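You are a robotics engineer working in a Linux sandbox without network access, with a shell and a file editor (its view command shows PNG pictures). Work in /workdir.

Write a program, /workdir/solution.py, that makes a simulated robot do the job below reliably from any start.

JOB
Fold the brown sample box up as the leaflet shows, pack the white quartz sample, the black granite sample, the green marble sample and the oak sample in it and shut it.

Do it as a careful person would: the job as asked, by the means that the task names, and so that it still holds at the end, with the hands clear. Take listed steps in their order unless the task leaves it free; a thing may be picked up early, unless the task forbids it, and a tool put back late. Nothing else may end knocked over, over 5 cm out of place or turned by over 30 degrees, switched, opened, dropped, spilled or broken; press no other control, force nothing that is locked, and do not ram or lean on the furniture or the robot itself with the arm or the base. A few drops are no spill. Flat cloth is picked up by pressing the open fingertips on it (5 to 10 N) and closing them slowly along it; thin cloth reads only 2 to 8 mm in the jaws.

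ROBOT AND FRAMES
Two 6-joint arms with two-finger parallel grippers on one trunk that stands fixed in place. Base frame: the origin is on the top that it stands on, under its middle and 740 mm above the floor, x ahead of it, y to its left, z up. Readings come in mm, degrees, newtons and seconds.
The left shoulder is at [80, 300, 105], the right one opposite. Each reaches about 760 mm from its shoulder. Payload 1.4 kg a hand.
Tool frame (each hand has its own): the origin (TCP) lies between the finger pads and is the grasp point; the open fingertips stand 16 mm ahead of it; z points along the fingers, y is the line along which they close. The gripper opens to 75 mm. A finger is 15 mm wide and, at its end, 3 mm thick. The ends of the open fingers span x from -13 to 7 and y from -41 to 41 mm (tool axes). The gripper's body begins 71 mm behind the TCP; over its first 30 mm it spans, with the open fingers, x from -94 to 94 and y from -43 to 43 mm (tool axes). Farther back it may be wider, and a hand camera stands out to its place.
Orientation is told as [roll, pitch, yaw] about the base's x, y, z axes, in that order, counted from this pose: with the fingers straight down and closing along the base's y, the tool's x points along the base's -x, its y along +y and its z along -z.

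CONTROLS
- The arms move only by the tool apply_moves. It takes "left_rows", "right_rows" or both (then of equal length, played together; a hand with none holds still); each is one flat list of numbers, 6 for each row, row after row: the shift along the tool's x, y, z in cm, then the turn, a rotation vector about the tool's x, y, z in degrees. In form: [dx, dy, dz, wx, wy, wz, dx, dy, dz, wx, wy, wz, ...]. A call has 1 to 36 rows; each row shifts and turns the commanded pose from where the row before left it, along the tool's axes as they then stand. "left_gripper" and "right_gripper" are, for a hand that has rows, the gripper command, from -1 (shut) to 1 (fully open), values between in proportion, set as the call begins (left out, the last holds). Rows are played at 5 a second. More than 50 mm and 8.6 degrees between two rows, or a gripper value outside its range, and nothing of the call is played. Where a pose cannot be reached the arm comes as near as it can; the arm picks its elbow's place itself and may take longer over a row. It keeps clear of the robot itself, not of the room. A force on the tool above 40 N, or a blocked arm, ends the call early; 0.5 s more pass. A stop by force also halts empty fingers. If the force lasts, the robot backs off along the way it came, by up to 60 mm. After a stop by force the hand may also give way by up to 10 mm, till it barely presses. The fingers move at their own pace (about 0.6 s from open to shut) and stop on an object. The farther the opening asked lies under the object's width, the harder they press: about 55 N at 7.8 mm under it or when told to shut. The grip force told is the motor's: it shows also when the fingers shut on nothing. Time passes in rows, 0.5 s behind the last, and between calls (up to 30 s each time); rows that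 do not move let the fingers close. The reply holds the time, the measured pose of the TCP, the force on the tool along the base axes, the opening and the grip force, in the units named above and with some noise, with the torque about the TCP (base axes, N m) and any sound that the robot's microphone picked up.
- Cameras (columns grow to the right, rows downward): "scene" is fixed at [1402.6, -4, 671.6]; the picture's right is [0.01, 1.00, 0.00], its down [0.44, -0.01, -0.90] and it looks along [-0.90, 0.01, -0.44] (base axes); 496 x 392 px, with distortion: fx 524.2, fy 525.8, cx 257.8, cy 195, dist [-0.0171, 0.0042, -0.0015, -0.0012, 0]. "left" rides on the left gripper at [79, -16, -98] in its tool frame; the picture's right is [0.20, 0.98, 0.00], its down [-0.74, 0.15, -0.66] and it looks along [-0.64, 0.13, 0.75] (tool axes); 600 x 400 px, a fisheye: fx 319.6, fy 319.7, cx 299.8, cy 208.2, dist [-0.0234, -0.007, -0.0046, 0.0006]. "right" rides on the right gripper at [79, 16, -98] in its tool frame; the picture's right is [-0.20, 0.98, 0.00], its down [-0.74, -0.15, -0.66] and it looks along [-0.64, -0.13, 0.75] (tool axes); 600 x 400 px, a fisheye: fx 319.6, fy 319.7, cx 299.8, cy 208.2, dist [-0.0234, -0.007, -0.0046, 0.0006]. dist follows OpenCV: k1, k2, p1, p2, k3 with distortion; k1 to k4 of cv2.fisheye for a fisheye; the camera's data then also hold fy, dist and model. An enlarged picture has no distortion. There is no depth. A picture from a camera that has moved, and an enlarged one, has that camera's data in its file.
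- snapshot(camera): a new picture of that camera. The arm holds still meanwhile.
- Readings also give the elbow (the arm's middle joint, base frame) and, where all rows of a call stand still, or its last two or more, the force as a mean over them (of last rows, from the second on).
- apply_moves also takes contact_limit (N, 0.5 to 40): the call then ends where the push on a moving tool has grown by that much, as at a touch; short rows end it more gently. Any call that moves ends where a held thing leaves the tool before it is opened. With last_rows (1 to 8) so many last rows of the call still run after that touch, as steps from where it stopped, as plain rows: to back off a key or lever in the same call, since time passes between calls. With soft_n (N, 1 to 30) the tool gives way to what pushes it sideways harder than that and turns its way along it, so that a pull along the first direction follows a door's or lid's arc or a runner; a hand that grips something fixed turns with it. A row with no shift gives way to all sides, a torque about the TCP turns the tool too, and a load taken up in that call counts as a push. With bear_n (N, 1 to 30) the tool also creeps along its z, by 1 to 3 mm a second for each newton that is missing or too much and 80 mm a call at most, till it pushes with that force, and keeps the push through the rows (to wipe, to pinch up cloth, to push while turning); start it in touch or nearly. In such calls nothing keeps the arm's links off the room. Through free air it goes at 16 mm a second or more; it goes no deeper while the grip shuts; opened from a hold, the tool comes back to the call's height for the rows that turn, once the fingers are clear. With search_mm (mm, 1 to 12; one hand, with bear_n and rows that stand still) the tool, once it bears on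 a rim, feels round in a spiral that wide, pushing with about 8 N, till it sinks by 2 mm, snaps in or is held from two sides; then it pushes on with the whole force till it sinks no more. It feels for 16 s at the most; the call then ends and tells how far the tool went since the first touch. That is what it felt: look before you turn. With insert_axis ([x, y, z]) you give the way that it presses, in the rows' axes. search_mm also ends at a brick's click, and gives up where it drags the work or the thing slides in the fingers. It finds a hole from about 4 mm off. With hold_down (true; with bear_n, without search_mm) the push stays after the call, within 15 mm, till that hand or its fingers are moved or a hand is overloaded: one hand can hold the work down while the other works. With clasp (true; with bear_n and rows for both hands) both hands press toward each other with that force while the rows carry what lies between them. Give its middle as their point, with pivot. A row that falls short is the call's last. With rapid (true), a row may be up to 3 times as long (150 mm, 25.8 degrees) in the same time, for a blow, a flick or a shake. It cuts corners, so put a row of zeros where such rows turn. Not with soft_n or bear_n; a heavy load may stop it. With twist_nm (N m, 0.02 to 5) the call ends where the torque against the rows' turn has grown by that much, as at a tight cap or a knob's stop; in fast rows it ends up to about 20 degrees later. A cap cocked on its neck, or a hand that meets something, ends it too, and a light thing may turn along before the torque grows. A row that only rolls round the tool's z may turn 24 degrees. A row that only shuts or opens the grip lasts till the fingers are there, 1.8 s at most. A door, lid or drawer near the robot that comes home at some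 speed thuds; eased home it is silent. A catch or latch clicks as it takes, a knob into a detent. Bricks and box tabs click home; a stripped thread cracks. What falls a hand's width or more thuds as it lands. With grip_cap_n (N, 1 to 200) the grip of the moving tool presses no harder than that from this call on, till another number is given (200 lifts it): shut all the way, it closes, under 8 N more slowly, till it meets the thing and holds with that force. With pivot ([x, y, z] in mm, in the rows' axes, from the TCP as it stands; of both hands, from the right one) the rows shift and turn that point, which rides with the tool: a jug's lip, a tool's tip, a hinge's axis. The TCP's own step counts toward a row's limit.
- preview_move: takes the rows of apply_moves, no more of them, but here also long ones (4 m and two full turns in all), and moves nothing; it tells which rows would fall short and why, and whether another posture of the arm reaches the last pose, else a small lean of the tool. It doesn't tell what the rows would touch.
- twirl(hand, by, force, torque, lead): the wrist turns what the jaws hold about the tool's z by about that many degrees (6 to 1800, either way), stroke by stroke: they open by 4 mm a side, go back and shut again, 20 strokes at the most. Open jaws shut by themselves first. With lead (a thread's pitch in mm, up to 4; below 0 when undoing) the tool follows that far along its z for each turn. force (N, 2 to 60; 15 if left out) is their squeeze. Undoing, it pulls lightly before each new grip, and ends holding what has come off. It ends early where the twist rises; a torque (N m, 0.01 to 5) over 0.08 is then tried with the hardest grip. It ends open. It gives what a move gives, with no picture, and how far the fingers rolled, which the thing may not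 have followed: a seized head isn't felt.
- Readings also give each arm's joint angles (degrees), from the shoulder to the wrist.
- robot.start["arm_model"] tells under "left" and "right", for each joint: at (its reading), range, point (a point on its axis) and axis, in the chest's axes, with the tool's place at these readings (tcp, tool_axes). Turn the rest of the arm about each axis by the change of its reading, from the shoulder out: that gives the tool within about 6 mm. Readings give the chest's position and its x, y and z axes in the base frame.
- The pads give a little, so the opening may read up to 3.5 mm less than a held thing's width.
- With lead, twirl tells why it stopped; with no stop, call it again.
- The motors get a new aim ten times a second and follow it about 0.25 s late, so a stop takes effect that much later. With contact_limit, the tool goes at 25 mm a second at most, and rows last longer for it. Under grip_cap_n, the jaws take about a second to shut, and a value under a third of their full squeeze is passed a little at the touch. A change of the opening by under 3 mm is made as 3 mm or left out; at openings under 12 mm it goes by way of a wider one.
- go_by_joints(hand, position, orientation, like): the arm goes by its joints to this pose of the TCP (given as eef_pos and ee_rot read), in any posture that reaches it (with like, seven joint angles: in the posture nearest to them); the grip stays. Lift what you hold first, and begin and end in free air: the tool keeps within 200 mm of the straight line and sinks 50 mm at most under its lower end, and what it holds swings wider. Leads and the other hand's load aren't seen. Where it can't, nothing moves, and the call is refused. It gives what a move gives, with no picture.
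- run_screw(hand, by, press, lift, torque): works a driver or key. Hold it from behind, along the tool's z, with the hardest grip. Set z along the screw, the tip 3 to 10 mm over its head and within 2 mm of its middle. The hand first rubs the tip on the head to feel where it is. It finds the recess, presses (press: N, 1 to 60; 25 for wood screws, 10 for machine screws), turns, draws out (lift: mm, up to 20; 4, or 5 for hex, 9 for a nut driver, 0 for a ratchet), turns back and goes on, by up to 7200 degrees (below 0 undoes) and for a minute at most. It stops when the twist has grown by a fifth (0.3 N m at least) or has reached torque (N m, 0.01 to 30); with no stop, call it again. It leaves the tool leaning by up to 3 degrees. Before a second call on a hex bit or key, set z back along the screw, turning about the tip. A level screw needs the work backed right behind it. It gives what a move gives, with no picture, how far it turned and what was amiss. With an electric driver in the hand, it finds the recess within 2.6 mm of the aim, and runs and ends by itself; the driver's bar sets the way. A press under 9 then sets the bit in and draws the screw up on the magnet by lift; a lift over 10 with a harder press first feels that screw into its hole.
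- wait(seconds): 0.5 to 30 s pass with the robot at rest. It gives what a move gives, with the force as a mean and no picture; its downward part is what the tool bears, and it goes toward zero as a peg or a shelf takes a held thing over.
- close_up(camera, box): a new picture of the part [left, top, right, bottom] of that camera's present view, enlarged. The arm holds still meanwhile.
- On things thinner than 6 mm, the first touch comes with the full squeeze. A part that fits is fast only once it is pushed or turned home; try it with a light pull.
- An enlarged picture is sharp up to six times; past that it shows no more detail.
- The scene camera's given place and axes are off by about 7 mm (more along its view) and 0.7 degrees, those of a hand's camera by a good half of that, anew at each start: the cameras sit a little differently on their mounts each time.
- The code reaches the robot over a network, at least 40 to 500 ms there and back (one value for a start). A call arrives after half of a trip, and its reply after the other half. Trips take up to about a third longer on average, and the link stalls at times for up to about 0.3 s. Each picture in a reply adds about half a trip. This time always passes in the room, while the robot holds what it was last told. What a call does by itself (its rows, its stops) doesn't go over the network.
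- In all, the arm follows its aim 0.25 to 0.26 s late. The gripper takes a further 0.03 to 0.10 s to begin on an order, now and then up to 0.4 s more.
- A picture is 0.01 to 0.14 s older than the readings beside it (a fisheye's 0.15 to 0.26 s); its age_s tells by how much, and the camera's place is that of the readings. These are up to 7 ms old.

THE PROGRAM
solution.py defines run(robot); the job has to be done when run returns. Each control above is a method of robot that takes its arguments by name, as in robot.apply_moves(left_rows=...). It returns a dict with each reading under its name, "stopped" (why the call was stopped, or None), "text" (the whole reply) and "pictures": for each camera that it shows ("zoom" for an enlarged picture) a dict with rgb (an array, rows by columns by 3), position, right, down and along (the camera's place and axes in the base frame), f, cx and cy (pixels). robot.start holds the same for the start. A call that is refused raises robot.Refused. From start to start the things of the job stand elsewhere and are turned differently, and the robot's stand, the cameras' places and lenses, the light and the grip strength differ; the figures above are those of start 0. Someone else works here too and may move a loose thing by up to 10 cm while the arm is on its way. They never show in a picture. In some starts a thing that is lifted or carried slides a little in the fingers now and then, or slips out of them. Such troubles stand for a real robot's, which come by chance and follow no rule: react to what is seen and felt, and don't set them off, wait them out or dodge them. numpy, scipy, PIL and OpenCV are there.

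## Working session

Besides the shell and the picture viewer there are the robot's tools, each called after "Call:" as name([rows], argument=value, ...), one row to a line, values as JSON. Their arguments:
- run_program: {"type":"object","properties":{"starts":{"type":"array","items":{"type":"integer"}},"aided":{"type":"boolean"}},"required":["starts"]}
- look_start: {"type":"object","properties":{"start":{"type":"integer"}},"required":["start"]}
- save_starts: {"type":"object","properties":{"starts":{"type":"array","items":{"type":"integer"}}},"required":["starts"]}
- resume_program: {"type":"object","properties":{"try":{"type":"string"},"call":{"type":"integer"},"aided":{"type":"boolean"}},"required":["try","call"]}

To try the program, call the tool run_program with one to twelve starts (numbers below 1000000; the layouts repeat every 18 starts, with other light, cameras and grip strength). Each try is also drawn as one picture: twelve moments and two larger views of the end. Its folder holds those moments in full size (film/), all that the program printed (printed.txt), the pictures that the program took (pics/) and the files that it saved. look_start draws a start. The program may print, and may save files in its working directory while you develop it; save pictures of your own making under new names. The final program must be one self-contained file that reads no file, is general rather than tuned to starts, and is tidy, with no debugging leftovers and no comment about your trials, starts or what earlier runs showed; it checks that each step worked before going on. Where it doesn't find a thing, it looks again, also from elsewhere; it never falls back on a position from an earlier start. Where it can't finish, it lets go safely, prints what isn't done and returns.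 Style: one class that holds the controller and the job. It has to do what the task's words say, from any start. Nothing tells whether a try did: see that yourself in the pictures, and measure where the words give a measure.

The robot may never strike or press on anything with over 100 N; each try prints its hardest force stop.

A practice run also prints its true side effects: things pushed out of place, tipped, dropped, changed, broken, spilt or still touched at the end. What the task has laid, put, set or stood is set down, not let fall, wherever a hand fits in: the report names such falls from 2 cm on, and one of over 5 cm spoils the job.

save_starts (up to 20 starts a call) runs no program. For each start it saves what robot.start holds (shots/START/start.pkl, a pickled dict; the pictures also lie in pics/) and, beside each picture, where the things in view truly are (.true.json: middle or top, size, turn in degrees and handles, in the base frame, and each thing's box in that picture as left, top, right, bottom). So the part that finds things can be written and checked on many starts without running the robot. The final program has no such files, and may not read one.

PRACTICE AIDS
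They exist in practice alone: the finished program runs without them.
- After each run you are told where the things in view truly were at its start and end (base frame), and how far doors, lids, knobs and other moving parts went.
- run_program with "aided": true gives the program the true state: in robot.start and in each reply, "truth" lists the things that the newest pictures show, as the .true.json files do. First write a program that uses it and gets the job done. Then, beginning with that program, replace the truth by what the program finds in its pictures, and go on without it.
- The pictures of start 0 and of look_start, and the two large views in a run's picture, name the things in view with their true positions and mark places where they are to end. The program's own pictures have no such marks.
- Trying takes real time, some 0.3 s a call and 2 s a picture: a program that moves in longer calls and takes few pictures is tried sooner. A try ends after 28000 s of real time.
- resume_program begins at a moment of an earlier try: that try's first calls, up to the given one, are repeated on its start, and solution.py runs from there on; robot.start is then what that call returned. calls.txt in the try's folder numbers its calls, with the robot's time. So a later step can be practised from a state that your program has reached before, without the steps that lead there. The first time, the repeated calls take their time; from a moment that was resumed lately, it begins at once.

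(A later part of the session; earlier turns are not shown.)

Call:
run_program(starts=[90,92,97,99,100,104], aided=true)

```text
start 90: the program ran to its end; ended at 1288 s after 562 calls; force stops 0; side effects: none; picture: runs/107_start90/film.png
truly, at the start (base frame, mm): brown sample box middle [181.0, -24.0, 2.0], turned 44.0 degrees; white quartz sample middle [527.0, 187.0, 14.0], turned -154.0 degrees; brown sample box inside top [179.0, -23.0, 3.0], turned 44.0 degrees; black granite sample middle [410.0, 230.0, 14.0], turned -154.0 degrees; green marble sample middle [458.0, 147.0, 14.0], turned -146.0 degrees; oak sample middle [479.0, 270.0, 14.0], turned -153.0 degrees; blue sample tray middle [469.0, 209.0, 6.0], turned -150.0 degrees; brown sample box inner wall middle [288.0, -136.0, 2.0], turned to 0.0 degrees (shut 90.0, open 0.0); brown sample box wall top middle [269.0, -116.0, 2.0], turned to -0.0 degrees (shut 90.0, open 0.0); brown sample box front wall middle [250.0, -97.0, 2.0], turned to -0.0 degrees (shut 90.0, open 0.0); brown sample box left front ear middle [179.0, -167.0, 2.0], turned to -0.0 degrees (shut 90.0, open 0.0); brown sample box right back ear middle [183.0, 118.0, 2.0], turned to 0.0 degrees (shut 90.0, open 0.0); brown sample box right front ear middle [324.0, -28.0, 2.0], turned to -0.0 degrees (shut 90.0, open 0.0); brown sample box right side middle [253.0, 46.0, 2.0], turned to -0.0 degrees (shut 90.0, open 0.0); brown sample box right lid wing middle [107.0, 182.0, 2.0], turned to 0.0 degrees (shut 90.0, open 0.0); brown sample box left side middle [108.0, -94.0, 2.0], turned to -0.0 degrees (shut 90.0, open 0.0)
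truly, at the end (base frame, mm): brown sample box middle [232.0, -133.0, 2.0], turned 1.0 degrees; green marble sample middle [206.0, -161.0, 13.0], turned 92.0 degrees; brown sample box wall top middle [233.0, -206.0, 50.0], turned to 82.1 degrees (shut 90.0, open 0.0); brown sample box front wall middle [233.0, -209.0, 26.0], turned to 89.5 degrees (shut 90.0, open 0.0); brown sample box inner wall middle [233.0, -202.0, 27.0], turned to 96.9 degrees (shut 90.0, open 0.0); brown sample box lid flap middle [233.0, -198.0, 29.0], turned to 86.7 degrees (shut 90.0, open 0.0); brown sample box left front ear middle [185.0, -207.0, 26.0], turned to 89.6 degrees (shut 90.0, open 0.0); red t-shirt middle [114.0, 567.0, 34.0], its own corners (two of the hem, then the upper outer ends) [[150.0, 572.0, 1.0], [102.0, 538.0, 1.0], [69.0, 477.0, 1.0], [118.0, 633.0, 1.0]], the middle of its top edge [86.0, 545.0, 60.0], 17% lying open; brown sample box lid middle [232.0, -125.0, 49.0], turned to 92.9 degrees (shut 90.0, open 0.0); brown sample box right lid wing middle [302.0, -127.0, 31.0], turned to 96.3 degrees (shut 90.0, open 0.0); brown sample box right side middle [309.0, -132.0, 26.0], turned to 89.3 degrees (shut 90.0, open 0.0); brown sample box left lid wing middle [162.0, -129.0, 31.0], turned to 96.6 degrees (shut 90.0, open 0.0); brown sample box left side middle [155.0, -134.0, 26.0], turned to 89.5 degrees (shut 90.0, open 0.0); blue sample tray middle [469.0, 209.0, 6.0], turned -150.0 degrees; brown sample box right back ear middle [281.0, -58.0, 26.0], turned to 89.4 degrees (shut 90.0, open 0.0); brown sample box back wall middle [231.0, -55.0, 26.0], turned to 87.4 degrees (shut 90.0, open 0.0)
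truly, parts that move: brown sample box inner wall turns from 90 (shut) to 0 (open) degrees: 0 at the start, -7.5 to 109.2 on the way, 96.9 at the end; brown sample box wall top turns from 90 (shut) to 0 (open) degrees: -0 at the start, -0 to 118.1 on the way, 82.1 at the end; brown sample box front wall turns from 90 (shut) to 0 (open) degrees: -0 at the start, -0 to 91.1 on the way, 89.5 at the end; brown sample box left front ear turns from 90 (shut) to 0 (open) degrees: -0 at the start, -3.6 to 169.5 on the way, 89.6 at the end; brown sample box right back ear turns from 90 (shut) to 0 (open) degrees: 0 at the start, -3.6 to 172.1 on the way, 89.4 at the end; brown sample box right front ear turns from 90 (shut) to 0 (open) degrees: -0 at the start, -3.6 to 170.2 on the way, 89.6 at the end; brown sample box right side turns from 90 (shut) to 0 (open) degrees: -0 at the start, -0 to 136.3 on the way, 89.3 at the end; brown sample box right lid wing turns from 90 (shut) to 0 (open) degrees: 0 at the start, 0 to 172 on the way, 96.3 at the end
END [('lock the front wall', 2)] after shut the lid

start 92: the program ran to its end; ended at 1219 s after 541 calls; force stops 0; side effects: none; picture: runs/107_start92/film.png
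truly, at the start (base frame, mm): brown sample box middle [234.0, -144.0, 2.0], turned 136.0 degrees; white quartz sample middle [487.0, 121.0, 14.0], turned -131.0 degrees; brown sample box inside top [233.0, -146.0, 3.0], turned 136.0 degrees; black granite sample middle [363.0, 115.0, 14.0], turned -131.0 degrees; green marble sample middle [439.0, 57.0, 14.0], turned -123.0 degrees; oak sample middle [411.0, 179.0, 14.0], turned -130.0 degrees; brown sample box left side middle [306.0, -215.0, 2.0], turned to -0.0 degrees (shut 90.0, open 0.0); brown sample box left front ear middle [377.0, -142.0, 2.0], turned to -0.0 degrees (shut 90.0, open 0.0); brown sample box left back ear middle [235.0, -286.0, 2.0], turned to 0.0 degrees (shut 90.0, open 0.0); blue sample tray middle [425.0, 118.0, 6.0], turned -127.0 degrees; brown sample box front wall middle [304.0, -72.0, 2.0], turned to -0.0 degrees (shut 90.0, open 0.0); brown sample box left lid wing middle [159.0, -350.0, 2.0], turned to 0.0 degrees (shut 90.0, open 0.0); brown sample box back wall middle [163.0, -216.0, 2.0], turned to -0.0 degrees (shut 90.0, open 0.0); brown sample box wall top middle [323.0, -53.0, 2.0], turned to -0.0 degrees (shut 90.0, open 0.0); brown sample box inner wall middle [342.0, -34.0, 2.0], turned to 0.0 degrees (shut 90.0, open 0.0); red t-shirt middle [184.0, 496.0, 34.0], its own corners (two of the hem, then the upper outer ends) [[221.0, 501.0, 1.0], [173.0, 468.0, 1.0], [140.0, 406.0, 1.0], [189.0, 562.0, 1.0]], the middle of its top edge [157.0, 474.0, 60.0], 17% lying open
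truly, at the end (base frame, mm): brown sample box middle [251.0, -162.0, 2.0], turned 18.0 degrees; green marble sample middle [232.0, -201.0, 13.0], turned -73.0 degrees; red t-shirt middle [184.0, 496.0, 34.0], its own corners (two of the hem, then the upper outer ends) [[221.0, 501.0, 1.0], [173.0, 468.0, 1.0], [140.0, 406.0, 1.0], [189.0, 562.0, 1.0]], the middle of its top edge [157.0, 474.0, 60.0], 17% lying open; brown sample box wall top middle [274.0, -232.0, 50.0], turned to 81.8 degrees (shut 90.0, open 0.0); brown sample box left front ear middle [228.0, -247.0, 26.0], turned to 89.6 degrees (shut 90.0, open 0.0); brown sample box front wall middle [275.0, -236.0, 26.0], turned to 89.5 degrees (shut 90.0, open 0.0); brown sample box lid flap middle [271.0, -224.0, 31.0], turned to 87.2 degrees (shut 90.0, open 0.0); brown sample box inner wall middle [272.0, -229.0, 27.0], turned to 97.3 degrees (shut 90.0, open 0.0); brown sample box lid middle [249.0, -156.0, 50.0], turned to 92.4 degrees (shut 90.0, open 0.0); brown sample box left lid wing middle [182.0, -180.0, 32.0], turned to 93.4 degrees (shut 90.0, open 0.0); brown sample box left side middle [178.0, -186.0, 26.0], turned to 89.2 degrees (shut 90.0, open 0.0); brown sample box right lid wing middle [316.0, -137.0, 32.0], turned to 96.9 degrees (shut 90.0, open 0.0); brown sample box right side middle [324.0, -139.0, 26.0], turned to 90.3 degrees (shut 90.0, open 0.0); brown sample box left back ear middle [181.0, -108.0, 26.0], turned to 89.5 degrees (shut 90.0, open 0.0); brown sample box back wall middle [227.0, -88.0, 26.0], turned to 87.4 degrees (shut 90.0, open 0.0); blue sample tray middle [425.0, 118.0, 6.0], turned -127.0 degrees
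truly, parts that move: brown sample box left side turns from 90 (shut) to 0 (open) degrees: -0 at the start, -0 to 137 on the way, 89.2 at the end; brown sample box left front ear turns from 90 (shut) to 0 (open) degrees: -0 at the start, -5 to 171.7 on the way, 89.6 at the end; brown sample box left back ear turns from 90 (shut) to 0 (open) degrees: 0 at the start, -5 to 172 on the way, 89.5 at the end; brown sample box front wall turns from 90 (shut) to 0 (open) degrees: -0 at the start, -0 to 91.2 on the way, 89.5 at the end; brown sample box left lid wing turns from 90 (shut) to 0 (open) degrees: 0 at the start, -0.3 to 167.9 on the way, 93.4 at the end; brown sample box back wall turns from 90 (shut) to 0 (open) degrees: -0 at the start, -0.5 to 89 on the way, 87.4 at the end; brown sample box wall top turns from 90 (shut) to 0 (open) degrees: -0 at the start, -0 to 98.1 on the way, 81.8 at the end; brown sample box inner wall turns from 90 (shut) to 0 (open) degrees: 0 at the start, -7.4 to 109.8 on the way, 97.3 at the end
END [('fold the right side up', 2), ('pack the oak sample', 3)] after shut the lid

start 97: the program ran to its end; ended at 1174 s after 522 calls; force stops 0; side effects: none; picture: runs/107_start97/film.png
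truly, at the start (base frame, mm): brown sample box middle [158.0, -195.0, 2.0], turned 139.0 degrees; white quartz sample middle [395.0, 144.0, 14.0], turned 144.0 degrees; brown sample box inside top [157.0, -197.0, 3.0], turned 139.0 degrees; black granite sample middle [379.0, 268.0, 14.0], turned 144.0 degrees; green marble sample middle [328.0, 187.0, 14.0], turned 152.0 degrees; oak sample middle [446.0, 226.0, 14.0], turned 145.0 degrees; blue sample tray middle [387.0, 206.0, 6.0], turned 148.0 degrees; brown sample box left front ear middle [301.0, -184.0, 2.0], turned to -0.0 degrees (shut 90.0, open 0.0); brown sample box left side middle [233.0, -262.0, 2.0], turned to -0.0 degrees (shut 90.0, open 0.0); brown sample box left back ear middle [167.0, -337.0, 2.0], turned to 0.0 degrees (shut 90.0, open 0.0); brown sample box front wall middle [224.0, -120.0, 2.0], turned to -0.0 degrees (shut 90.0, open 0.0); brown sample box wall top middle [242.0, -99.0, 2.0], turned to -0.0 degrees (shut 90.0, open 0.0); brown sample box inner wall middle [260.0, -79.0, 2.0], turned to 0.0 degrees (shut 90.0, open 0.0); brown sample box back wall middle [91.0, -271.0, 2.0], turned to -0.0 degrees (shut 90.0, open 0.0); brown sample box left lid wing middle [95.0, -405.0, 2.0], turned to 0.0 degrees (shut 90.0, open 0.0); brown sample box right front ear middle [149.0, -52.0, 2.0], turned to -0.0 degrees (shut 90.0, open 0.0)
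truly, at the end (base frame, mm): brown sample box middle [197.0, -116.0, 2.0], turned 0.0 degrees; green marble sample middle [169.0, -150.0, 13.0], turned 178.0 degrees; brown sample box wall top middle [197.0, -189.0, 50.0], turned to 84.1 degrees (shut 90.0, open 0.0); brown sample box right front ear middle [244.0, -189.0, 26.0], turned to 89.6 degrees (shut 90.0, open 0.0); brown sample box front wall middle [197.0, -193.0, 26.0], turned to 89.4 degrees (shut 90.0, open 0.0); brown sample box lid flap middle [197.0, -181.0, 35.0], turned to 88.5 degrees (shut 90.0, open 0.0); brown sample box inner wall middle [197.0, -185.0, 27.0], turned to 95.0 degrees (shut 90.0, open 0.0); red t-shirt middle [78.0, 531.0, 34.0], its own corners (two of the hem, then the upper outer ends) [[115.0, 537.0, 1.0], [67.0, 503.0, 1.0], [34.0, 442.0, 1.0], [83.0, 598.0, 1.0]], the middle of its top edge [51.0, 509.0, 60.0], 17% lying open; brown sample box left front ear middle [149.0, -189.0, 26.0], turned to 89.6 degrees (shut 90.0, open 0.0); blue sample tray middle [387.0, 206.0, 6.0], turned 148.0 degrees; brown sample box lid middle [197.0, -108.0, 52.0], turned to 90.8 degrees (shut 90.0, open 0.0); brown sample box right lid wing middle [267.0, -113.0, 34.0], turned to 95.6 degrees (shut 90.0, open 0.0); brown sample box right side middle [274.0, -116.0, 26.0], turned to 89.0 degrees (shut 90.0, open 0.0); brown sample box left lid wing middle [127.0, -112.0, 34.0], turned to 95.8 degrees (shut 90.0, open 0.0); brown sample box left side middle [120.0, -115.0, 26.0], turned to 89.7 degrees (shut 90.0, open 0.0); brown sample box back wall middle [198.0, -38.0, 26.0], turned to 87.2 degrees (shut 90.0, open 0.0)
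truly, parts that move: brown sample box left front ear turns from 90 (shut) to 0 (open) degrees: -0 at the start, -6.6 to 169.7 on the way, 89.6 at the end; brown sample box left side turns from 90 (shut) to 0 (open) degrees: -0 at the start, -0 to 137.7 on the way, 89.7 at the end; brown sample box left back ear turns from 90 (shut) to 0 (open) degrees: 0 at the start, -6.6 to 172 on the way, 89.4 at the end; brown sample box front wall turns from 90 (shut) to 0 (open) degrees: -0 at the start, -0.1 to 90.5 on the way, 89.4 at the end; brown sample box wall top turns from 90 (shut) to 0 (open) degrees: -0 at the start, -0 to 97 on the way, 84.1 at the end; brown sample box inner wall turns from 90 (shut) to 0 (open) degrees: 0 at the start, -5.9 to 110.4 on the way, 95 at the end; brown sample box back wall turns from 90 (shut) to 0 (open) degrees: -0 at the start, -0.5 to 89.9 on the way, 87.2 at the end; brown sample box left lid wing turns from 90 (shut) to 0 (open) degrees: 0 at the start, -0.8 to 171.9 on the way, 95.8 at the end
END [('fold the right side up', 2)] after shut the lid

start 99: the program ran to its end; ended at 1221 s after 507 calls; force stops 0; side effects: none; picture: runs/107_start99/film.png
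truly, at the start (base frame, mm): brown sample box middle [307.0, -93.0, 2.0], turned 17.0 degrees; white quartz sample middle [560.0, 67.0, 14.0], turned -148.0 degrees; brown sample box inside top [307.0, -91.0, 3.0], turned 17.0 degrees; black granite sample middle [439.0, 97.0, 14.0], turned -148.0 degrees; green marble sample middle [495.0, 20.0, 14.0], turned -140.0 degrees; oak sample middle [503.0, 144.0, 14.0], turned -147.0 degrees; brown sample box inner wall middle [353.0, -241.0, 2.0], turned to 0.0 degrees (shut 90.0, open 0.0); brown sample box wall top middle [345.0, -216.0, 2.0], turned to -0.0 degrees (shut 90.0, open 0.0); brown sample box front wall middle [337.0, -189.0, 2.0], turned to -0.0 degrees (shut 90.0, open 0.0); brown sample box right front ear middle [434.0, -161.0, 2.0], turned to -0.0 degrees (shut 90.0, open 0.0); brown sample box left front ear middle [242.0, -221.0, 2.0], turned to -0.0 degrees (shut 90.0, open 0.0); brown sample box right lid wing middle [335.0, 124.0, 2.0], turned to 0.0 degrees (shut 90.0, open 0.0); brown sample box lid flap middle [223.0, 181.0, 2.0], turned to 0.0 degrees (shut 90.0, open 0.0); red t-shirt middle [184.0, 425.0, 34.0], its own corners (two of the hem, then the upper outer ends) [[221.0, 431.0, 1.0], [173.0, 397.0, 1.0], [140.0, 336.0, 1.0], [189.0, 491.0, 1.0]], the middle of its top edge [157.0, 403.0, 60.0], 17% lying open; brown sample box right side middle [404.0, -63.0, 2.0], turned to -0.0 degrees (shut 90.0, open 0.0); blue sample tray middle [499.0, 82.0, 6.0], turned -144.0 degrees
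truly, at the end (base frame, mm): brown sample box middle [167.0, -169.0, 2.0], turned 13.0 degrees; white quartz sample middle [562.0, 71.0, 14.0], turned -148.0 degrees; brown sample box inside top [167.0, -167.0, 3.0], turned 13.0 degrees; black granite sample middle [439.0, 97.0, 14.0], turned -148.0 degrees; green marble sample middle [495.0, 20.0, 14.0], turned -140.0 degrees; oak sample middle [503.0, 144.0, 14.0], turned -147.0 degrees; brown sample box left back ear middle [103.0, -107.0, 25.0], turned to 85.7 degrees (shut 90.0, open 0.0); brown sample box right back ear middle [198.0, -87.0, 25.0], turned to 91.1 degrees (shut 90.0, open 0.0); brown sample box back wall middle [145.0, -71.0, 7.0], turned to 12.2 degrees (shut 90.0, open 0.0); brown sample box left lid wing middle [55.0, 3.0, 44.0], turned to 94.9 degrees (shut 90.0, open 0.0); brown sample box lid middle [123.0, 20.0, 25.0], turned to -1.3 degrees (shut 90.0, open 0.0); brown sample box right lid wing middle [191.0, 35.0, 44.0], turned to 97.4 degrees (shut 90.0, open 0.0); brown sample box left side middle [94.0, -186.0, 26.0], turned to 91.6 degrees (shut 90.0, open 0.0); brown sample box right side middle [241.0, -152.0, 26.0], turned to 91.6 degrees (shut 90.0, open 0.0); brown sample box wall top middle [184.0, -241.0, 50.0], turned to 82.3 degrees (shut 90.0, open 0.0); brown sample box lid flap middle [106.0, 93.0, 57.0], turned to 63.9 degrees (shut 90.0, open 0.0)
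truly, parts that move: brown sample box inner wall turns from 90 (shut) to 0 (open) degrees: 0 at the start, -7.2 to 109.9 on the way, 96.7 at the end; brown sample box wall top turns from 90 (shut) to 0 (open) degrees: -0 at the start, -0 to 118.3 on the way, 82.3 at the end; brown sample box front wall turns from 90 (shut) to 0 (open) degrees: -0 at the start, -0.1 to 90.5 on the way, 89.5 at the end; brown sample box right front ear turns from 90 (shut) to 0 (open) degrees: -0 at the start, -3.9 to 170.6 on the way, 89.6 at the end; brown sample box left front ear turns from 90 (shut) to 0 (open) degrees: -0 at the start, -3.5 to 169.7 on the way, 89.6 at the end; brown sample box right lid wing turns from 90 (shut) to 0 (open) degrees: 0 at the start, 0 to 172 on the way, 97.4 at the end; brown sample box lid flap turns from 90 (shut) to 0 (open) degrees: 0 at the start, -15 to 109.9 on the way, 63.9 at the end; brown sample box right side turns from 90 (shut) to 0 (open) degrees: -0 at the start, -0 to 136.4 on the way, 91.6 at the end
END [('fold the left side up', 2), ('pack the white quartz sample', 4)] after pack the white quartz sample

start 100: the program ran to its end; ended at 908 s after 419 calls; force stops 1, the hardest at 40 N; side effects: none; picture: runs/107_start100/film.png
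truly, at the start (base frame, mm): brown sample box middle [245.0, -124.0, 2.0], turned 178.0 degrees; white quartz sample middle [502.0, 89.0, 14.0], turned 172.0 degrees; brown sample box inside top [245.0, -126.0, 3.0], turned 178.0 degrees; black granite sample middle [429.0, 191.0, 14.0], turned 172.0 degrees; green marble sample middle [422.0, 95.0, 14.0], turned 180.0 degrees; oak sample middle [509.0, 185.0, 14.0], turned 173.0 degrees; brown sample box left lid wing middle [327.0, -327.0, 2.0], turned to 0.0 degrees (shut 90.0, open 0.0); brown sample box left back ear middle [341.0, -228.0, 2.0], turned to 0.0 degrees (shut 90.0, open 0.0); brown sample box lid middle [237.0, -320.0, 2.0], turned to 0.0 degrees (shut 90.0, open 0.0); blue sample tray middle [465.0, 140.0, 6.0], turned 176.0 degrees; brown sample box back wall middle [241.0, -225.0, 2.0], turned to -0.0 degrees (shut 90.0, open 0.0); brown sample box left side middle [345.0, -128.0, 2.0], turned to -0.0 degrees (shut 90.0, open 0.0); brown sample box lid flap middle [233.0, -411.0, 2.0], turned to 0.0 degrees (shut 90.0, open 0.0); red t-shirt middle [184.0, 425.0, 34.0], its own corners (two of the hem, then the upper outer ends) [[221.0, 431.0, 1.0], [173.0, 397.0, 1.0], [140.0, 336.0, 1.0], [189.0, 491.0, 1.0]], the middle of its top edge [157.0, 403.0, 60.0], 17% lying open; brown sample box right lid wing middle [146.0, -320.0, 2.0], turned to 0.0 degrees (shut 90.0, open 0.0); brown sample box right back ear middle [140.0, -220.0, 2.0], turned to 0.0 degrees (shut 90.0, open 0.0)
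truly, at the end (base frame, mm): brown sample box middle [212.0, 96.0, 2.0], turned -167.0 degrees; white quartz sample middle [502.0, 89.0, 14.0], turned 172.0 degrees; brown sample box inside top [212.0, 94.0, 3.0], turned -167.0 degrees; black granite sample middle [429.0, 191.0, 14.0], turned 172.0 degrees; green marble sample middle [422.0, 95.0, 14.0], turned 180.0 degrees; oak sample middle [509.0, 185.0, 14.0], turned 173.0 degrees; brown sample box inner wall middle [192.0, 183.0, 61.0], turned to 71.2 degrees (shut 90.0, open 0.0); brown sample box wall top middle [188.0, 200.0, 43.0], turned to 18.3 degrees (shut 90.0, open 0.0); brown sample box right front ear middle [146.0, 156.0, 30.0], turned to 90.4 degrees (shut 90.0, open 0.0); brown sample box front wall middle [191.0, 185.0, 21.0], turned to 52.2 degrees (shut 90.0, open 0.0); brown sample box left front ear middle [246.0, 177.0, 30.0], turned to 92.8 degrees (shut 90.0, open 0.0); brown sample box right side middle [134.0, 78.0, 25.0], turned to 81.2 degrees (shut 90.0, open 0.0); brown sample box left side middle [290.0, 114.0, 25.0], turned to 81.1 degrees (shut 90.0, open 0.0); brown sample box right back ear middle [177.0, 10.0, 29.0], turned to 84.3 degrees (shut 90.0, open 0.0); brown sample box left back ear middle [280.0, 37.0, 29.0], turned to 91.1 degrees (shut 90.0, open 0.0); brown sample box back wall middle [234.0, -2.0, 2.0], turned to 0.0 degrees (shut 90.0, open 0.0)
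truly, parts that move: brown sample box left lid wing turns from 90 (shut) to 0 (open) degrees: 0 at the start, 0 to 0.5 on the way, 0.4 at the end; brown sample box left back ear turns from 90 (shut) to 0 (open) degrees: 0 at the start, -4.8 to 172 on the way, 91.1 at the end; brown sample box lid turns from 90 (shut) to 0 (open) degrees: 0 at the start, -0.1 to 0.5 on the way, 0.1 at the end; brown sample box back wall turns from 90 (shut) to 0 (open) degrees: -0 at the start, -1.1 to 0.7 on the way, 0 at the end; brown sample box left side turns from 90 (shut) to 0 (open) degrees: -0 at the start, -0 to 136.8 on the way, 81.1 at the end; brown sample box lid flap turns from 90 (shut) to 0 (open) degrees: 0 at the start, 0 to 0.2 on the way, 0.2 at the end; brown sample box right lid wing turns from 90 (shut) to 0 (open) degrees: 0 at the start, 0 to 0.2 on the way, 0.2 at the end; brown sample box right back ear turns from 90 (shut) to 0 (open) degrees: 0 at the start, -5.1 to 172.1 on the way, 84.3 at the end
END [('fold the right side up', 3), ('lock the front wall', 4)] after lock the front wall

start 104: the program ran to its end; ended at 404 s after 192 calls; force stops 0; side effects: none; picture: runs/107_start104/film.png
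truly, at the start (base frame, mm): brown sample box middle [303.0, -185.0, 2.0], turned 10.0 degrees; white quartz sample middle [422.0, 214.0, 14.0], turned -1.0 degrees; brown sample box inside top [302.0, -183.0, 3.0], turned 10.0 degrees; black granite sample middle [507.0, 122.0, 14.0], turned -1.0 degrees; green marble sample middle [502.0, 218.0, 14.0], turned 7.0 degrees; oak sample middle [427.0, 118.0, 14.0], turned 0.0 degrees; brown sample box right front ear middle [419.0, -268.0, 2.0], turned to -0.0 degrees (shut 90.0, open 0.0); brown sample box wall top middle [325.0, -311.0, 2.0], turned to -0.0 degrees (shut 90.0, open 0.0); brown sample box front wall middle [320.0, -284.0, 2.0], turned to -0.0 degrees (shut 90.0, open 0.0); brown sample box inner wall middle [329.0, -338.0, 2.0], turned to -0.0 degrees (shut 90.0, open 0.0); blue sample tray middle [465.0, 168.0, 6.0], turned 3.0 degrees; brown sample box right side middle [402.0, -167.0, 2.0], turned to -0.0 degrees (shut 90.0, open 0.0); brown sample box left front ear middle [221.0, -303.0, 2.0], turned to -0.0 degrees (shut 90.0, open 0.0); brown sample box left side middle [203.0, -202.0, 2.0], turned to -0.0 degrees (shut 90.0, open 0.0); brown sample box right back ear middle [384.0, -69.0, 2.0], turned to 0.0 degrees (shut 90.0, open 0.0); brown sample box lid flap middle [253.0, 98.0, 2.0], turned to 0.0 degrees (shut 90.0, open 0.0)
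truly, at the end (base frame, mm): brown sample box middle [342.0, -69.0, 2.0], turned 58.0 degrees; white quartz sample middle [422.0, 214.0, 14.0], turned -1.0 degrees; brown sample box inside top [341.0, -68.0, 3.0], turned 58.0 degrees; black granite sample middle [507.0, 122.0, 14.0], turned -1.0 degrees; green marble sample middle [502.0, 218.0, 14.0], turned 7.0 degrees; oak sample middle [427.0, 118.0, 14.0], turned 0.0 degrees; brown sample box left side middle [294.0, -147.0, 21.0], turned to 52.9 degrees (shut 90.0, open 0.0); brown sample box left back ear middle [209.0, -94.0, 21.0], turned to 0.1 degrees (shut 90.0, open 0.0); brown sample box left front ear middle [381.0, -201.0, 21.0], turned to 0.0 degrees (shut 90.0, open 0.0); brown sample box back wall middle [257.0, -16.0, 2.0], turned to -0.0 degrees (shut 90.0, open 0.0); brown sample box front wall middle [428.0, -123.0, 2.0], turned to 0.3 degrees (shut 90.0, open 0.0); brown sample box right side middle [385.0, -1.0, 25.0], turned to 80.9 degrees (shut 90.0, open 0.0); brown sample box wall top middle [451.0, -137.0, 2.0], turned to -0.1 degrees (shut 90.0, open 0.0); brown sample box right back ear middle [300.0, 52.0, 25.0], turned to -0.7 degrees (shut 90.0, open 0.0); brown sample box inner wall middle [474.0, -151.0, 2.0], turned to -0.0 degrees (shut 90.0, open 0.0); brown sample box right front ear middle [472.0, -55.0, 25.0], turned to -0.7 degrees (shut 90.0, open 0.0)
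truly, parts that move: brown sample box right front ear turns from 90 (shut) to 0 (open) degrees: -0 at the start, -6.7 to -0 on the way, -0.7 at the end; brown sample box wall top turns from 90 (shut) to 0 (open) degrees: -0 at the start, -0.1 to -0 on the way, -0.1 at the end; brown sample box front wall turns from 90 (shut) to 0 (open) degrees: -0 at the start, -0 to 0.7 on the way, 0.3 at the end; brown sample box inner wall turns from 90 (shut) to 0 (open) degrees: -0 at the start, -0 to -0 on the way, -0 at the end; brown sample box right side turns from 90 (shut) to 0 (open) degrees: -0 at the start, -0 to 137.8 on the way, 80.9 at the end; brown sample box left front ear turns from 90 (shut) to 0 (open) degrees: -0 at the start, -0 to 0.1 on the way, 0 at the end; brown sample box left side turns from 90 (shut) to 0 (open) degrees: -0 at the start, -0 to 93.2 on the way, 52.9 at the end; brown sample box right back ear turns from 90 (shut) to 0 (open) degrees: 0 at the start, -6.7 to 0.1 on the way, -0.7 at the end
END {'fold the right side up': 1, 'fold the left side up': 4} after fold the left side up
```

```bash
cd /workdir; cat dev/sum.py; grep -v '^\[[0-9]* [0-9]*s\]    ' runs/107_start104/log.txt | cut -c1-200
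```

```text
# sum.py RUN [v]: compact story of each try
import sys,glob,re
for r in sorted(glob.glob(f'/workdir/runs/{sys.argv[1]}*'),key=lambda r:int(r.split('start')[-1])):
    out=[]; L=open(r+'/log.txt').read().split('\n')
    for l in L:
        m=re.match(r'\[(\d+) (\d+)s\] (.*)',l)
        if not m:
            if l.strip(): out.append('\n   !! '+l[:150]+'\n  ')
            continue
        n,t,b=m.groups()
        if b.startswith('DO'):
            w=re.match(r'DO (.*?) ([-\d,]*) (left|right) (\(.*?\)) room (-?\d+)',b)
            if not w: out.append(b); continue
            s=w[1].replace('fold the ','').replace('the ','').replace('left','L').replace('right','R').replace(' sample','').replace('move box','mv')
            out.append(f'| {n}:{s} {w[2]}{w[3][0]}{w[5]}')
        elif b.startswith('inspect'):
            e=re.search(r'err (\S+)',b); a=re.findall(r'([A-Za-z]+) (-?\d+)/(-?\d+)',b) if e else re.findall(r' ([A-Za-z]+) (-?\d+)()',b)
            out+= [f'{k}{x}'+(f'/{y}' if y and abs(int(x)-int(y))>3 else '') for k,x,y in a]
            if e and max(abs(int(v)) for v in e[1].split(','))>8: out.append('err'+e[1])
        elif re.match(r'OVERRIDE|STOPPED|heard|END|\[',b): out.append('<'+b.replace('STOPPED stopped in row','stop').replace('the held thing left the tool; the commanded pose is now the measured one','left')[:45]+(f' {t}s' if 'END' in b else '')+'>')
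    print(r.split('/')[-1],' '.join(out),'\n')
[29 72s] found at 303,-185,10 err -1,6,1 l0.19/223 l0.16/214 r0.49/235 r0.44/220 s0.57/315
[29 72s] mount [-3.6  0.4  4.2] [-0.7  0.6  3.9] offs [1.9 0.9 1.  3.7 0.6 1.5] [ 2.4 -0.4  0.3 -1.3 -1.2  3.3] [ 9.3  2.  -1.1 -0.   0.1  0. ]
[29 72s] white quartz 414,229,87 e-8,15 black granite 498,135,0 e-9,13 green marble 492,233,6 e-10,15 oak 418,131,3 e-9,13
[29 72s] STEP fold the left side up 2 cpu 21
[29 72s] DO fold the right side up  right (-1, 45) room 26 hold -25,40,2 z44,-44,-79 up0,62
[32 77s] track at 303,-185,10 err -2,5,1 s0.57/331 l0.35/160
[35 84s] track at 303,-185,10 err 3,5,1 r0.38/176
[52 125s] track at 302,-185,10 err 4,5,1 s0.59/345 r0.49/230
[52 125s] measure True 2 s0.59/345 r0.48/230 RS 80
[52 125s] inspect at 302,-185,10 err 4,5,1 s0.59/345 r0.48/230 RS 80/81
[52 125s] STEP fold the left side up 1 cpu 26
[52 125s] goal 340,-160,30 16 7s
[52 125s] DO move the box 340,-160,30 right (0, 1, 0) room 40 
[55 140s] track at 302,-185,10 err 4,5,1 s0.60/344 r0.47/176
[64 153s] track at 332,-166,29 err 3,5,1 s0.62/310 r0.50/245
[64 153s] measure True 2 s0.62/310 r0.50/245
[64 153s] inspect at 332,-166,29 err 3,5,1 s0.62/310 r0.50/245
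[64 153s] DO fold the left side up  right (-1, 45) room 9 hold 25,40,2 z-44,-44,-79 up-44,-44
[67 159s] track at 332,-166,29 err 3,6,1 s0.62/310 l0.34/177
[70 169s] track at 332,-166,29 err 3,6,1 r0.43/119
[80 188s] ['right hand out of reach, approached as far as the arm can: row 10 (row 10: the arm would meet the other arm; short by 4.0 mm and 1.0 degrees)']
Trying to fold the left side up: a move fell short.
[90 202s] track at 342,-141,32 err 4,6,1 s0.34/277 r0.18/306 s0.32/239 LS 5/33
[90 202s] measure True 2 s0.61/288 r0.50/286 LS 33
[90 202s] inspect at 342,-141,32 err 4,5,1 s0.61/288 r0.50/286 LS 33/33
[90 202s] STEP fold the left side up 1 cpu 48
[90 202s] DO fold the left side up  right (1, 0) room 15 hold 25,0,2 z-0,-62,-79 up-44,-44
[93 213s] track at 342,-141,32 err 4,5,1 s0.63/300 l0.39/171
[96 220s] track at 343,-142,32 err 3,7,1 r0.44/167
Trying to fold the left side up: the side slips off the finger.
[120 261s] track at 343,-140,32 err 1,6,1 s0.57/290 l0.42/328
[120 261s] measure True 2 s0.58/290 l0.42/328 LS 53
[120 261s] inspect at 343,-140,32 err 1,7,1 s0.58/290 l0.42/328 LS 53/52
[120 261s] STEP fold the left side up 1 cpu 53
[120 261s] goal 340,-60,60 16 7s
[120 261s] DO move the box 340,-60,60 right (0, -1, 12) room 28 
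[123 278s] track at 343,-140,32 err 1,8,1 s0.60/283 r0.48/164
[132 291s] track at 339,-71,58 err 1,7,2 s0.61/230 r0.50/277
[132 291s] measure True 2 s0.61/229 r0.50/277
[132 291s] inspect at 339,-71,58 err 1,7,2 s0.61/229 r0.50/277
[132 291s] DO fold the left side up  right (1, 45) room 34 hold 25,40,2 z-44,-44,-79 up-44,-44
[135 298s] track at 339,-71,58 err 1,7,2 s0.60/229 l0.39/175
[138 305s] track at 340,-72,58 err -0,9,2 r0.45/203
Trying to fold the left side up: the side slips off the finger.
[162 348s] track at 341,-70,58 err -0,7,2 s0.62/230 r0.50/303
[162 348s] measure True 2 s0.62/230 r0.50/303 LS 54
[162 348s] inspect at 341,-70,58 err -0,7,2 s0.62/230 r0.50/303 LS 54/53
[162 348s] STEP fold the left side up 1 cpu 71
[162 348s] DO fold the left side up  right (1, 45) room 34 hold 25,40,2 z-44,-44,-79 up-44,-44
[165 354s] track at 341,-70,58 err -1,8,2 s0.60/230 l0.41/178
[168 361s] track at 341,-71,58 err -1,9,2 r0.46/203
Trying to fold the left side up: the side slips off the finger.
[192 403s] track at 342,-69,58 err 0,7,2 s0.61/231 r0.50/303
[192 403s] measure True 2 s0.61/231 r0.50/303 LS 54
[192 403s] inspect at 342,-69,58 err 0,8,2 s0.61/231 r0.50/303 LS 54/53
[192 403s] STEP fold the left side up 1 cpu 76
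[192 403s] END cpu 76
```

```bash
cd /workdir; awk -F'[][ ]' '$2>=70 && $2<=120' runs/107_start104/log.txt | cut -c1-160; echo; grep -v '^\[[0-9]* [0-9]*s\]    ' runs/107_start99/log.txt | tail -32 | cut -c1-200
```

```text
[70 169s] track at 332,-166,29 err 3,6,1 r0.43/119
[71 170s]    -136,46,66 e1,1,1 F-0,-0,-1 op0 H0,-1,-11 | | box -6,-4,-1
[72 172s]    -136,47,1 e0,2,6 F0,-1,-7 op0 H0,-1,-11 | | box -6,-4,-1
[73 174s]    -123,47,1 e1,2,0 F7,-1,-2 op0 H-3,-0,-11 | | box -6,-4,-1
[74 176s]    -58,57,36 e60,12,11 F0,-0,-0 op0 H-3,-1,-11 | | box -6,-4,-1
[75 178s]    -135,45,33 e1,-0,1 F-0,0,-1 op0 H0,-1,-12 | | box -6,-4,-1
[76 179s]    -136,45,1 e1,0,5 F-0,-1,-5 op0 H1,-1,-11 | | box -6,-4,-1
[77 181s]    -123,47,1 e1,2,1 F7,-0,-3 op0 H-3,-1,-11 | | box -5,-3,-1
[78 184s]    -116,47,24 e2,2,-1 F8,-0,1 op0 H-3,-0,-11 | LS=31 | box -5,-3,-1
[79 186s]    -108,47,35 e-5,2,-1 F7,-1,-0 op0 H-2,-1,-11 | LS=46 | box -5,-3,-1
[80 188s] ['right hand out of reach, approached as far as the arm can: row 10 (row 10: the arm would meet the other arm; short by 4.0 mm and 1.0 degrees)']
[90 202s] track at 342,-141,32 err 4,6,1 s0.34/277 r0.18/306 s0.32/239 LS 5/33
[90 202s] measure True 2 s0.61/288 r0.50/286 LS 33
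[90 202s] inspect at 342,-141,32 err 4,5,1 s0.61/288 r0.50/286 LS 33/33
[90 202s] STEP fold the left side up 1 cpu 48
[90 202s] DO fold the left side up  right (1, 0) room 15 hold 25,0,2 z-0,-62,-79 up-44,-44
[93 213s] track at 342,-141,32 err 4,5,1 s0.63/300 l0.39/171
[96 220s] track at 343,-142,32 err 3,7,1 r0.44/167
[97 222s]    -137,-1,66 e-0,-1,1 F0,0,-1 op0 H0,-2,-12 | LS=33 | box -6,-4,-1
[98 223s]    -134,-1,0 e3,-1,5 F-0,1,-6 op0 H0,-2,-12 | | box -6,-4,-1
[99 225s]    -123,-0,1 e2,-0,1 F7,-0,-3 op0 H-3,-1,-12 | | box -6,-4,-1
[100 228s]    -80,-3,30 e38,-3,4 F3,-1,2 op0 H-4,-1,-12 | LS=89 | box -6,-4,-1
[101 229s]    -135,1,33 e1,1,1 F-0,0,-1 op0 H1,-1,-12 | LS=43 | box -6,-4,-1
[102 231s]    -135,-0,0 e1,-0,5 F-0,1,-5 op0 H1,-1,-12 | | box -6,-4,-1
[103 232s]    -117,0,4 e8,0,4 F6,0,-5 op0 H-3,-1,-12 | LS=50 | box -6,-4,-1
[104 235s]    -77,-3,29 e40,-3,4 F2,-1,3 op0 H-4,-1,-12 | LS=92 | box -6,-4,-1
[105 236s]    -135,2,33 e1,2,1 F-0,-0,-0 op0 H1,-1,-12 | LS=48 | box -6,-4,-1
[106 238s]    -135,-0,0 e2,-0,5 F-0,1,-5 op0 H1,-1,-12 | | box -6,-4,-1
[107 240s]    -114,1,4 e10,1,4 F6,-0,-5 op0 H-3,-1,-12 | LS=56 | box -6,-4,-1
[108 242s]    -76,-4,30 e41,-4,5 F2,-1,2 op0 H-4,-1,-12 | LS=93 | box -6,-4,-1
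[109 244s]    -136,2,33 e0,2,1 F-0,-0,-0 op0 H1,-1,-12 | LS=51 | box -6,-4,-1
[110 245s]    -135,1,0 e1,1,5 F-0,1,-5 op0 H1,-1,-12 | | box -6,-4,-1
[111 247s]    -94,-1,8 e30,-1,8 F4,0,-6 op0 H-3,-1,-12 | LS=81 | box -6,-4,-1
[112 250s]    -77,-3,29 e41,-3,3 F2,-1,3 op0 H-4,-1,-12 | LS=93 | box -6,-4,-1
[113 251s]    -135,2,33 e2,2,1 F-0,-0,-1 op0 H0,-1,-12 | LS=52 | box -6,-4,-1
[120 261s] track at 343,-140,32 err 1,6,1 s0.57/290 l0.42/328
[120 261s] measure True 2 s0.58/290 l0.42/328 LS 53
[120 261s] inspect at 343,-140,32 err 1,7,1 s0.58/290 l0.42/328 LS 53/52
[120 261s] STEP fold the left side up 1 cpu 53
[120 261s] goal 340,-60,60 16 7s
[120 261s] DO move the box 340,-60,60 right (0, -1, 12) room 28 

[427 1028s] DO pack the white quartz sample  left (270, 24) room 40 
[436 1045s] track at 181,-230,12 err 0,-2,-2 s0.18/233 l0.15/214 s0.19/129
Trying to pack the white quartz sample: the box has been moved.
[447 1067s] track at 181,-230,12 err 0,-2,-2 s0.25/194 l0.25/247 s0.33/102
[447 1067s] measure True 2 s0.38/187 l0.44/288
[447 1067s] inspect at 181,-230,12 err 0,-2,-2 s0.38/187 l0.44/288
[447 1067s] STEP pack the white quartz sample 1 cpu 171
[447 1067s] goal 240,-160,0 22 1s
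[447 1067s] DO move the box 240,-160,0 right (0, -1, 12) room 38 
[451 1083s] track at 181,-230,12 err 1,-4,-2 s0.26/21 r0.23/49 s0.15/92
[461 1103s] track at 237,-155,2 err 4,-4,-1 s0.29/195 l0.19/313 s0.32/103
[461 1103s] measure False 2 s0.35/201 l0.47/303
[464 1114s] track at 237,-155,2 err 3,-4,-1 s0.36/209 l0.46/304 r0.46/273 s0.46/101
[464 1114s] measure False 3 s0.36/202 l0.48/305 r0.47/271
[467 1128s] track at 237,-155,2 err 4,-4,-1 s0.18/290 l0.20/290 r0.20/248 l0.24/208 s0.25/136
[467 1128s] measure False 4 s0.36/201 l0.48/304 r0.48/263 l0.52/230
[467 1128s] inspect at 237,-155,2 err 4,-5,-1 s0.36/201 l0.48/304 r0.48/263 l0.52/230
[467 1128s] DO pack the white quartz sample  left (270, 24) room 40 
[476 1150s] track at 165,-161,13 err 1,1,-3 s0.13/217 l0.17/178 s0.18/133
Trying to pack the white quartz sample: the box has been moved.
[486 1176s] track at 165,-161,13 err 3,-0,-2 s0.39/163 l0.48/307
[486 1176s] measure True 2 s0.39/163 l0.48/307
[486 1176s] inspect at 165,-161,13 err 3,-1,-2 s0.39/163 l0.48/307
[486 1176s] STEP pack the white quartz sample 1 cpu 213
[486 1176s] DO pack the white quartz sample  left (270, 24) room 21 
[494 1195s] track at 165,-161,13 err 3,-1,-2 s0.42/153 l0.45/167
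Trying to pack the white quartz sample: the sample does not stand in its place.
[506 1220s] track at 167,-169,13 err 2,0,-2 s0.39/167 l0.48/300
[506 1220s] measure True 2 s0.41/167 l0.49/300
[506 1220s] inspect at 167,-169,13 err 2,-0,-2 s0.41/167 l0.49/300
[506 1220s] STEP pack the white quartz sample 1 cpu 218
[506 1220s] END cpu 218
```

```bash
cd /workdir; python3 dev/sum.py 107 | head -10
```

```text
107_start90 | 29:R side up l30 RS82 | 52:mv 260,0,80l40 | 64:L side up r30 LS79 | 87:L front ear in r23 LFE93 | 103:L back ear in r16 LBE91 | 120:mv 300,-60,100l40 | 132:R back ear in l21 RBE91 | 148:mv 220,-80,140r40 | 160:R front ear in l22 RFE93 | 176:crease wall top l23 WT72/68 | 199:front wall up l19 FW43 WT49 LS81 RS80 | 223:lock front wall r16 <stop 4 (right hand): left> <stop 2 (right hand): left> <stop 2 (right hand): left> <stop 2 (right hand): left> <stop 2 (right hand): left> <stop 2 (right hand): left> <stop 2 (right hand): left> <stop 2 (right hand): left> <stop 2 (right hand): left> <stop 2 (right hand): left> <stop 2 (right hand): left> <stop 2 (right hand): left> <stop 2 (right hand): left> <stop 2 (right hand): left> <stop 2 (right hand): left> <stop 2 (right hand): left> <stop 2 (right hand): left> <stop 2 (right hand): left> <stop 2 (right hand): left> <stop 2 (right hand): left> <stop 2 (right hand): left> 
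   !! Trying to lock the front wall: the tabs have not clicked home.
   FW88 WT99/79 IW90/100 | 301:lock front wall r17 <heard: click, click> | 326:mv 360,-40,40r40 | 338:back wall up r14 BW37 | 352:bend R wing l40 BW37 RLW75 | 371:mv 220,-140,0l40 | 383:bend L wing l17 BW36 LLW72 | 402:bend flap l27 BW17 flap67 | 421:set L wing l36 BW7 LLW100 | 438:set R wing l24 BW9 RLW93/97 | 457:pack white quartz l40 | 476:pack black granite l40 | 495:pack green marble l40 | 512:pack oak l40 | 529:lid up l24 BW47 lid20 | 545:shut lid r19 BW85 lid95 <END cpu 219 1288s> 

107_start92 | 29:L side up r32 LS81 err9,2,-0 | 52:R side up l22 LS81/70 RS5 err9,2,0 | 71:R side up l23 LS81/70 RS80 err9,3,0 | 90:R front ear in l28 LS80/70 RFE90 err9,2,1 | 106:L front ear in r24 LFE96 err9,2,1 | 122:mv 200,-100,-120r40 | 134:L back ear in l24 LBE92 | 150:R back ear in r16 RBE93 | 166:mv 200,20,-160r34 | 178:crease wall top l22 WT47 | 201:front wall up l23 FW48 WT36 LS80 RS81 | 225:lock front wall l18 <stop 4 (left hand): left> <stop 3 (left hand): left> <heard: click, click> | 277:back wall up r17 BW38 | 291:mv 220,-120,-40r32 err10,1,1 | 303:mv 260,-200,0l40 err11,1,2 | 315:bend R wing l40 BW38 RLW70 err11,1,1 | 334:bend L wing l32 BW37 LLW73 err11,1,2 | 353:bend flap l15 BW17 flap67 err11,2,1 | 372:set L wing l30 BW15 LLW95 err11,1,1 | 389:set R wing l17 BW12 RLW91/98 err11,3,1 | 410:pack white quartz l40 err11,2,1 | 429:pack black granite l34 err11,2,1 | 444:pack green marble r40 err11,3,1 | 459:mv 260,-160,20r40 err11,1,1 | 471:pack oak l18 
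   !! Trying to pack the oak sample: the oak sample is not in the hand.
   err11,1,1 | 484:pack oak l18 
   !! Trying to pack the oak sample: the oak sample is not where it was.
   err11,1,1 | 493:pack oak r40 err11,1,1 | 508:lid up l19 BW47 lid19 err11,2,1 | 524:shut lid r24 BW90 lid89 err10,2,1 <END cpu 210 1219s> 
```

```bash
cd /workdir; python3 dev/sum.py 107 | sed -n '11,24p' | cut -c1-1500
```

```text
107_start97 | 28:L side up r15 LS82 | 51:mv 240,-80,140r-4 <["right hand out of reach, approached as far > 
   !! Trying to fold the right side up: a move fell short.
   | 64:mv 240,-80,140r-2 | 76:R side up l25 RS80 | 99:R front ear in l25 RFE90 | 115:mv 220,-60,140l40 | 127:L front ear in r19 LFE93 | 143:mv 240,20,-130l40 | 155:R back ear in r22 RBE91 | 171:mv 180,-20,-150r40 | 183:L back ear in r14 LBE92 | 199:crease wall top l21 WT48 | 224:front wall up l18 FW37 WT50 LS81 RS81 | 248:lock front wall l19 <heard: click, click> | 291:mv 300,-40,-160l40 | 303:back wall up r24 BW39 | 317:mv 200,-120,0r7 | 329:bend R wing l40 BW39 RLW72 | 348:bend L wing l13 BW40 LLW74 | 370:bend flap l24 BW19 flap65 | 389:set R wing l21 BW15 RLW96 | 406:set L wing l16 BW14 LLW97 | 423:pack white quartz l40 | 438:pack black granite l40 | 455:pack green marble l38 | 470:pack oak l40 | 489:lid up l11 BW43 lid23 | 505:shut lid r19 BW89 lid89 <END cpu 238 1174s> 

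107_start99 | 31:R side up r14 RS79 err6,-9,-0 | 54:mv 380,-160,50l34 err5,-10,-1 | 66:L side up r34 LS21 err5,-10,-0 | 85:L side up r34 LS80 err5,-9,-1 | 104:L front ear in r34 LFE93 err4,-10,-1 | 120:L back ear in r31 LBE96 err3,-10,-1 | 136:mv 220,-220,20r31 | 148:R back ear in r21 <stop 15 (left hand): the arm was blocked (han> 
   !! Trying to fold the right back ear in: stopped in row 15 (left hand): the arm was blocked (hand on something outside); the commanded pose is now the me
   <['right hand out of reach, approached as far > RBE93 | 167:mv 220,-100,20r40 | 180:R front ear in r21 RFE94 | 196:crease wall top r38 WT72/68 | 219:front wall up r24 FW47 WT43 LS80 RS81 | 243:lock front wall r30 <stop 3 (right hand): left> <heard: click, click> | 289:mv 380,-160,30r40 err2,-10,-2 | 301:back wall up r14 BW39 err3,-11,-2 | 315:bend R wing l25 BW38 RLW72 err3,-11,-2 | 334:bend L wing l17 BW38 LLW73 err2,-11,-2 | 353:bend flap l16 BW16 flap65 err2,-11,-2 | 372:set L wing r24 BW13 LLW99/95 err2,-11,-2 | 389:set R wing l19 BW9 RLW97 err2,-12,-2 | 406:pack white quartz l40 
   !! Trying to pack the white quartz sample: the box has been moved.
   | 427:pack white quartz l40 
   !! Trying to pack the white quartz sample: the box has been moved.
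   | 447:mv 240,-160,0r38 | 467:pack white quartz l40 
   !! Trying to pack the white quartz sample: the box has been moved.
   | 486:pack white quartz l21 
   !! Trying to pack the white quartz sample: the sample does not stand in its place.
```

```bash
cd /workdir; awk -F'[][ ]' '$2>=372 && $2<=437 || $2>=467 && $2<=500' runs/107_start99/log.txt | cut -c1-150
```

```text
[372 908s] track at 377,-147,33 err 2,-11,-2 s0.59/326 r0.60/338
[372 908s] measure True 2 s0.60/339 r0.60/338 flap 65 BW 16
[372 908s] inspect at 377,-147,33 err 2,-11,-2 s0.60/339 r0.60/338 BW 16/16 flap 65/64
[372 908s] STEP set the left wing 2 cpu 142
[372 908s] DO set the left wing  right (0, 25) room 24 hold 40,112,2 z-31,-31,-90 up-31,-31
[375 916s] track at 377,-147,33 err 2,-11,-2 s0.60/335 l0.51/196
[378 924s] track at 376,-146,33 err 3,-12,-2 r0.35/260 BW 0/12
[379 926s]    -110,205,74 e2,0,-1 F-1,-0,1 op0 H-1,1,-13 | BW=12 | box 4,12,2
[380 927s]    -110,205,22 e2,0,0 F-0,-0,0 op0 H-1,1,-13 | | box 4,12,2
[381 931s]    -54,207,21 e-2,2,-2 F4,-0,0 op0 H-3,1,-13 | LLW=139 | box 3,13,1
[382 932s]    -49,207,11 e-4,2,4 F3,0,-9 op0 H-1,1,-13 | LLW=167 | box 3,13,1
[384 937s]    -80,205,72 e2,-0,-3 F-1,-0,2 op0 H-1,1,-13 | LLW=95 | box 3,13,1
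[389 948s] track at 377,-148,32 err 2,-11,-2 s0.59/313 r0.57/349
[389 948s] measure True 2 s0.59/315 r0.57/349 LLW 99 BW 13
[389 948s] inspect at 377,-148,32 err 2,-11,-2 s0.59/315 r0.57/349 BW 13/13 LLW 99/95
[389 948s] STEP set the right wing 1 cpu 148
[389 948s] DO set the right wing  left (270, 0) room 19 hold -40,112,2 z62,-0,-79 up-44,44
[392 954s] track at 377,-148,32 err 2,-11,-2 s0.58/312 r0.56/232
[395 963s] track at 377,-147,32 err 2,-12,-2 l0.39/202
[396 964s]    111,206,75 e-0,1,0 F0,-0,-0 op0 H1,0,-12 | BW=8 | box 5,11,2
[397 966s]    112,203,28 e-0,-2,6 F0,0,-3 op0 H1,0,-12 | | box 5,11,2
[398 969s]    46,206,26 e-5,1,3 F-3,0,-3 op0 H4,1,-14 | RLW=138 | box 5,11,2
[399 971s]    38,205,6 e-7,-0,-1 F0,1,-6 op0 H2,1,-14 | RLW=172 | box 5,11,2
[401 976s]    81,205,76 e-1,0,1 F0,-0,-1 op0 H0,-0,-12 | RLW=98 | box 5,12,2
[406 988s] track at 378,-147,32 err 2,-12,-2 s0.57/306 l0.53/316
[406 988s] measure True 2 s0.57/307 l0.53/315 RLW 97 BW 9
[406 988s] inspect at 378,-147,32 err 2,-12,-2 s0.57/307 l0.53/315 BW 9/9 RLW 97/98
[406 988s] STEP pack the white quartz sample 1 cpu 152
[406 988s] DO pack the white quartz sample  left (270, 24) room 40 
[417 1006s] track at 261,-206,21 err 0,-6,-2 s0.17/280 l0.23/173 s0.15/157
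[421 1018s]    372,148,70 e0,5,-2 F0,-1,-0 op44  | BW=12 | box 1,6,2
[422 1020s]    373,145,13 e1,2,5 F0,-1,-2 op44  | | box 1,6,2
[423 1022s]    373,145,12 e2,2,2 F0,-1,-1 op54  | | box 1,6,2
[424 1023s]    374,145,83 e2,2,3 F0,-1,-1 op54  | | box 1,6,2
[427 1028s] track at 261,-206,21 err 0,-6,-3 s0.44/298 r0.47/314
[427 1028s] measure True 2 s0.44/299 r0.47/314
[427 1028s] inspect at 261,-206,21 err 0,-7,-3 s0.44/299 r0.47/314
[427 1028s] STEP pack the white quartz sample 1 cpu 160
[427 1028s] DO pack the white quartz sample  left (270, 24) room 40 
[436 1045s] track at 181,-230,12 err 0,-2,-2 s0.18/233 l0.15/214 s0.19/129
[467 1128s] track at 237,-155,2 err 4,-4,-1 s0.18/290 l0.20/290 r0.20/248 l0.24/208 s0.25/136
[467 1128s] measure False 4 s0.36/201 l0.48/304 r0.48/263 l0.52/230
[467 1128s] inspect at 237,-155,2 err 4,-5,-1 s0.36/201 l0.48/304 r0.48/263 l0.52/230
[467 1128s] DO pack the white quartz sample  left (270, 24) room 40 
[476 1150s] track at 165,-161,13 err 1,1,-3 s0.13/217 l0.17/178 s0.18/133
[480 1164s]    432,136,70 e-1,4,-2 F0,-1,0 op44  | | box -2,-1,3
[481 1166s]    433,133,13 e0,2,5 F0,-1,-1 op44  | | box -2,-1,3
[482 1167s]    433,133,13 e0,1,3 F0,-1,-1 op54  | | box -2,-1,3
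[483 1169s]    431,135,71 e-2,3,-9 F-0,0,2 op54  | | box -2,-1,3
[486 1176s] track at 165,-161,13 err 3,-0,-2 s0.39/163 l0.48/307
[486 1176s] measure True 2 s0.39/163 l0.48/307
[486 1176s] inspect at 165,-161,13 err 3,-1,-2 s0.39/163 l0.48/307
[486 1176s] STEP pack the white quartz sample 1 cpu 213
[486 1176s] DO pack the white quartz sample  left (270, 24) room 21 
[494 1195s] track at 165,-161,13 err 3,-1,-2 s0.42/153 l0.45/167
[495 1198s]    -29,37,68 e1,5,-3 F-0,-0,1 op44  | | box -2,1,2
[496 1200s]    -30,27,28 e0,-5,20 F-0,-3,-8 op44  | | box -1,-9,2
[500 1208s]    436,136,75 e2,5,3 F1,-2,-1 op44  | LBE=86 | box -2,-7,2
```

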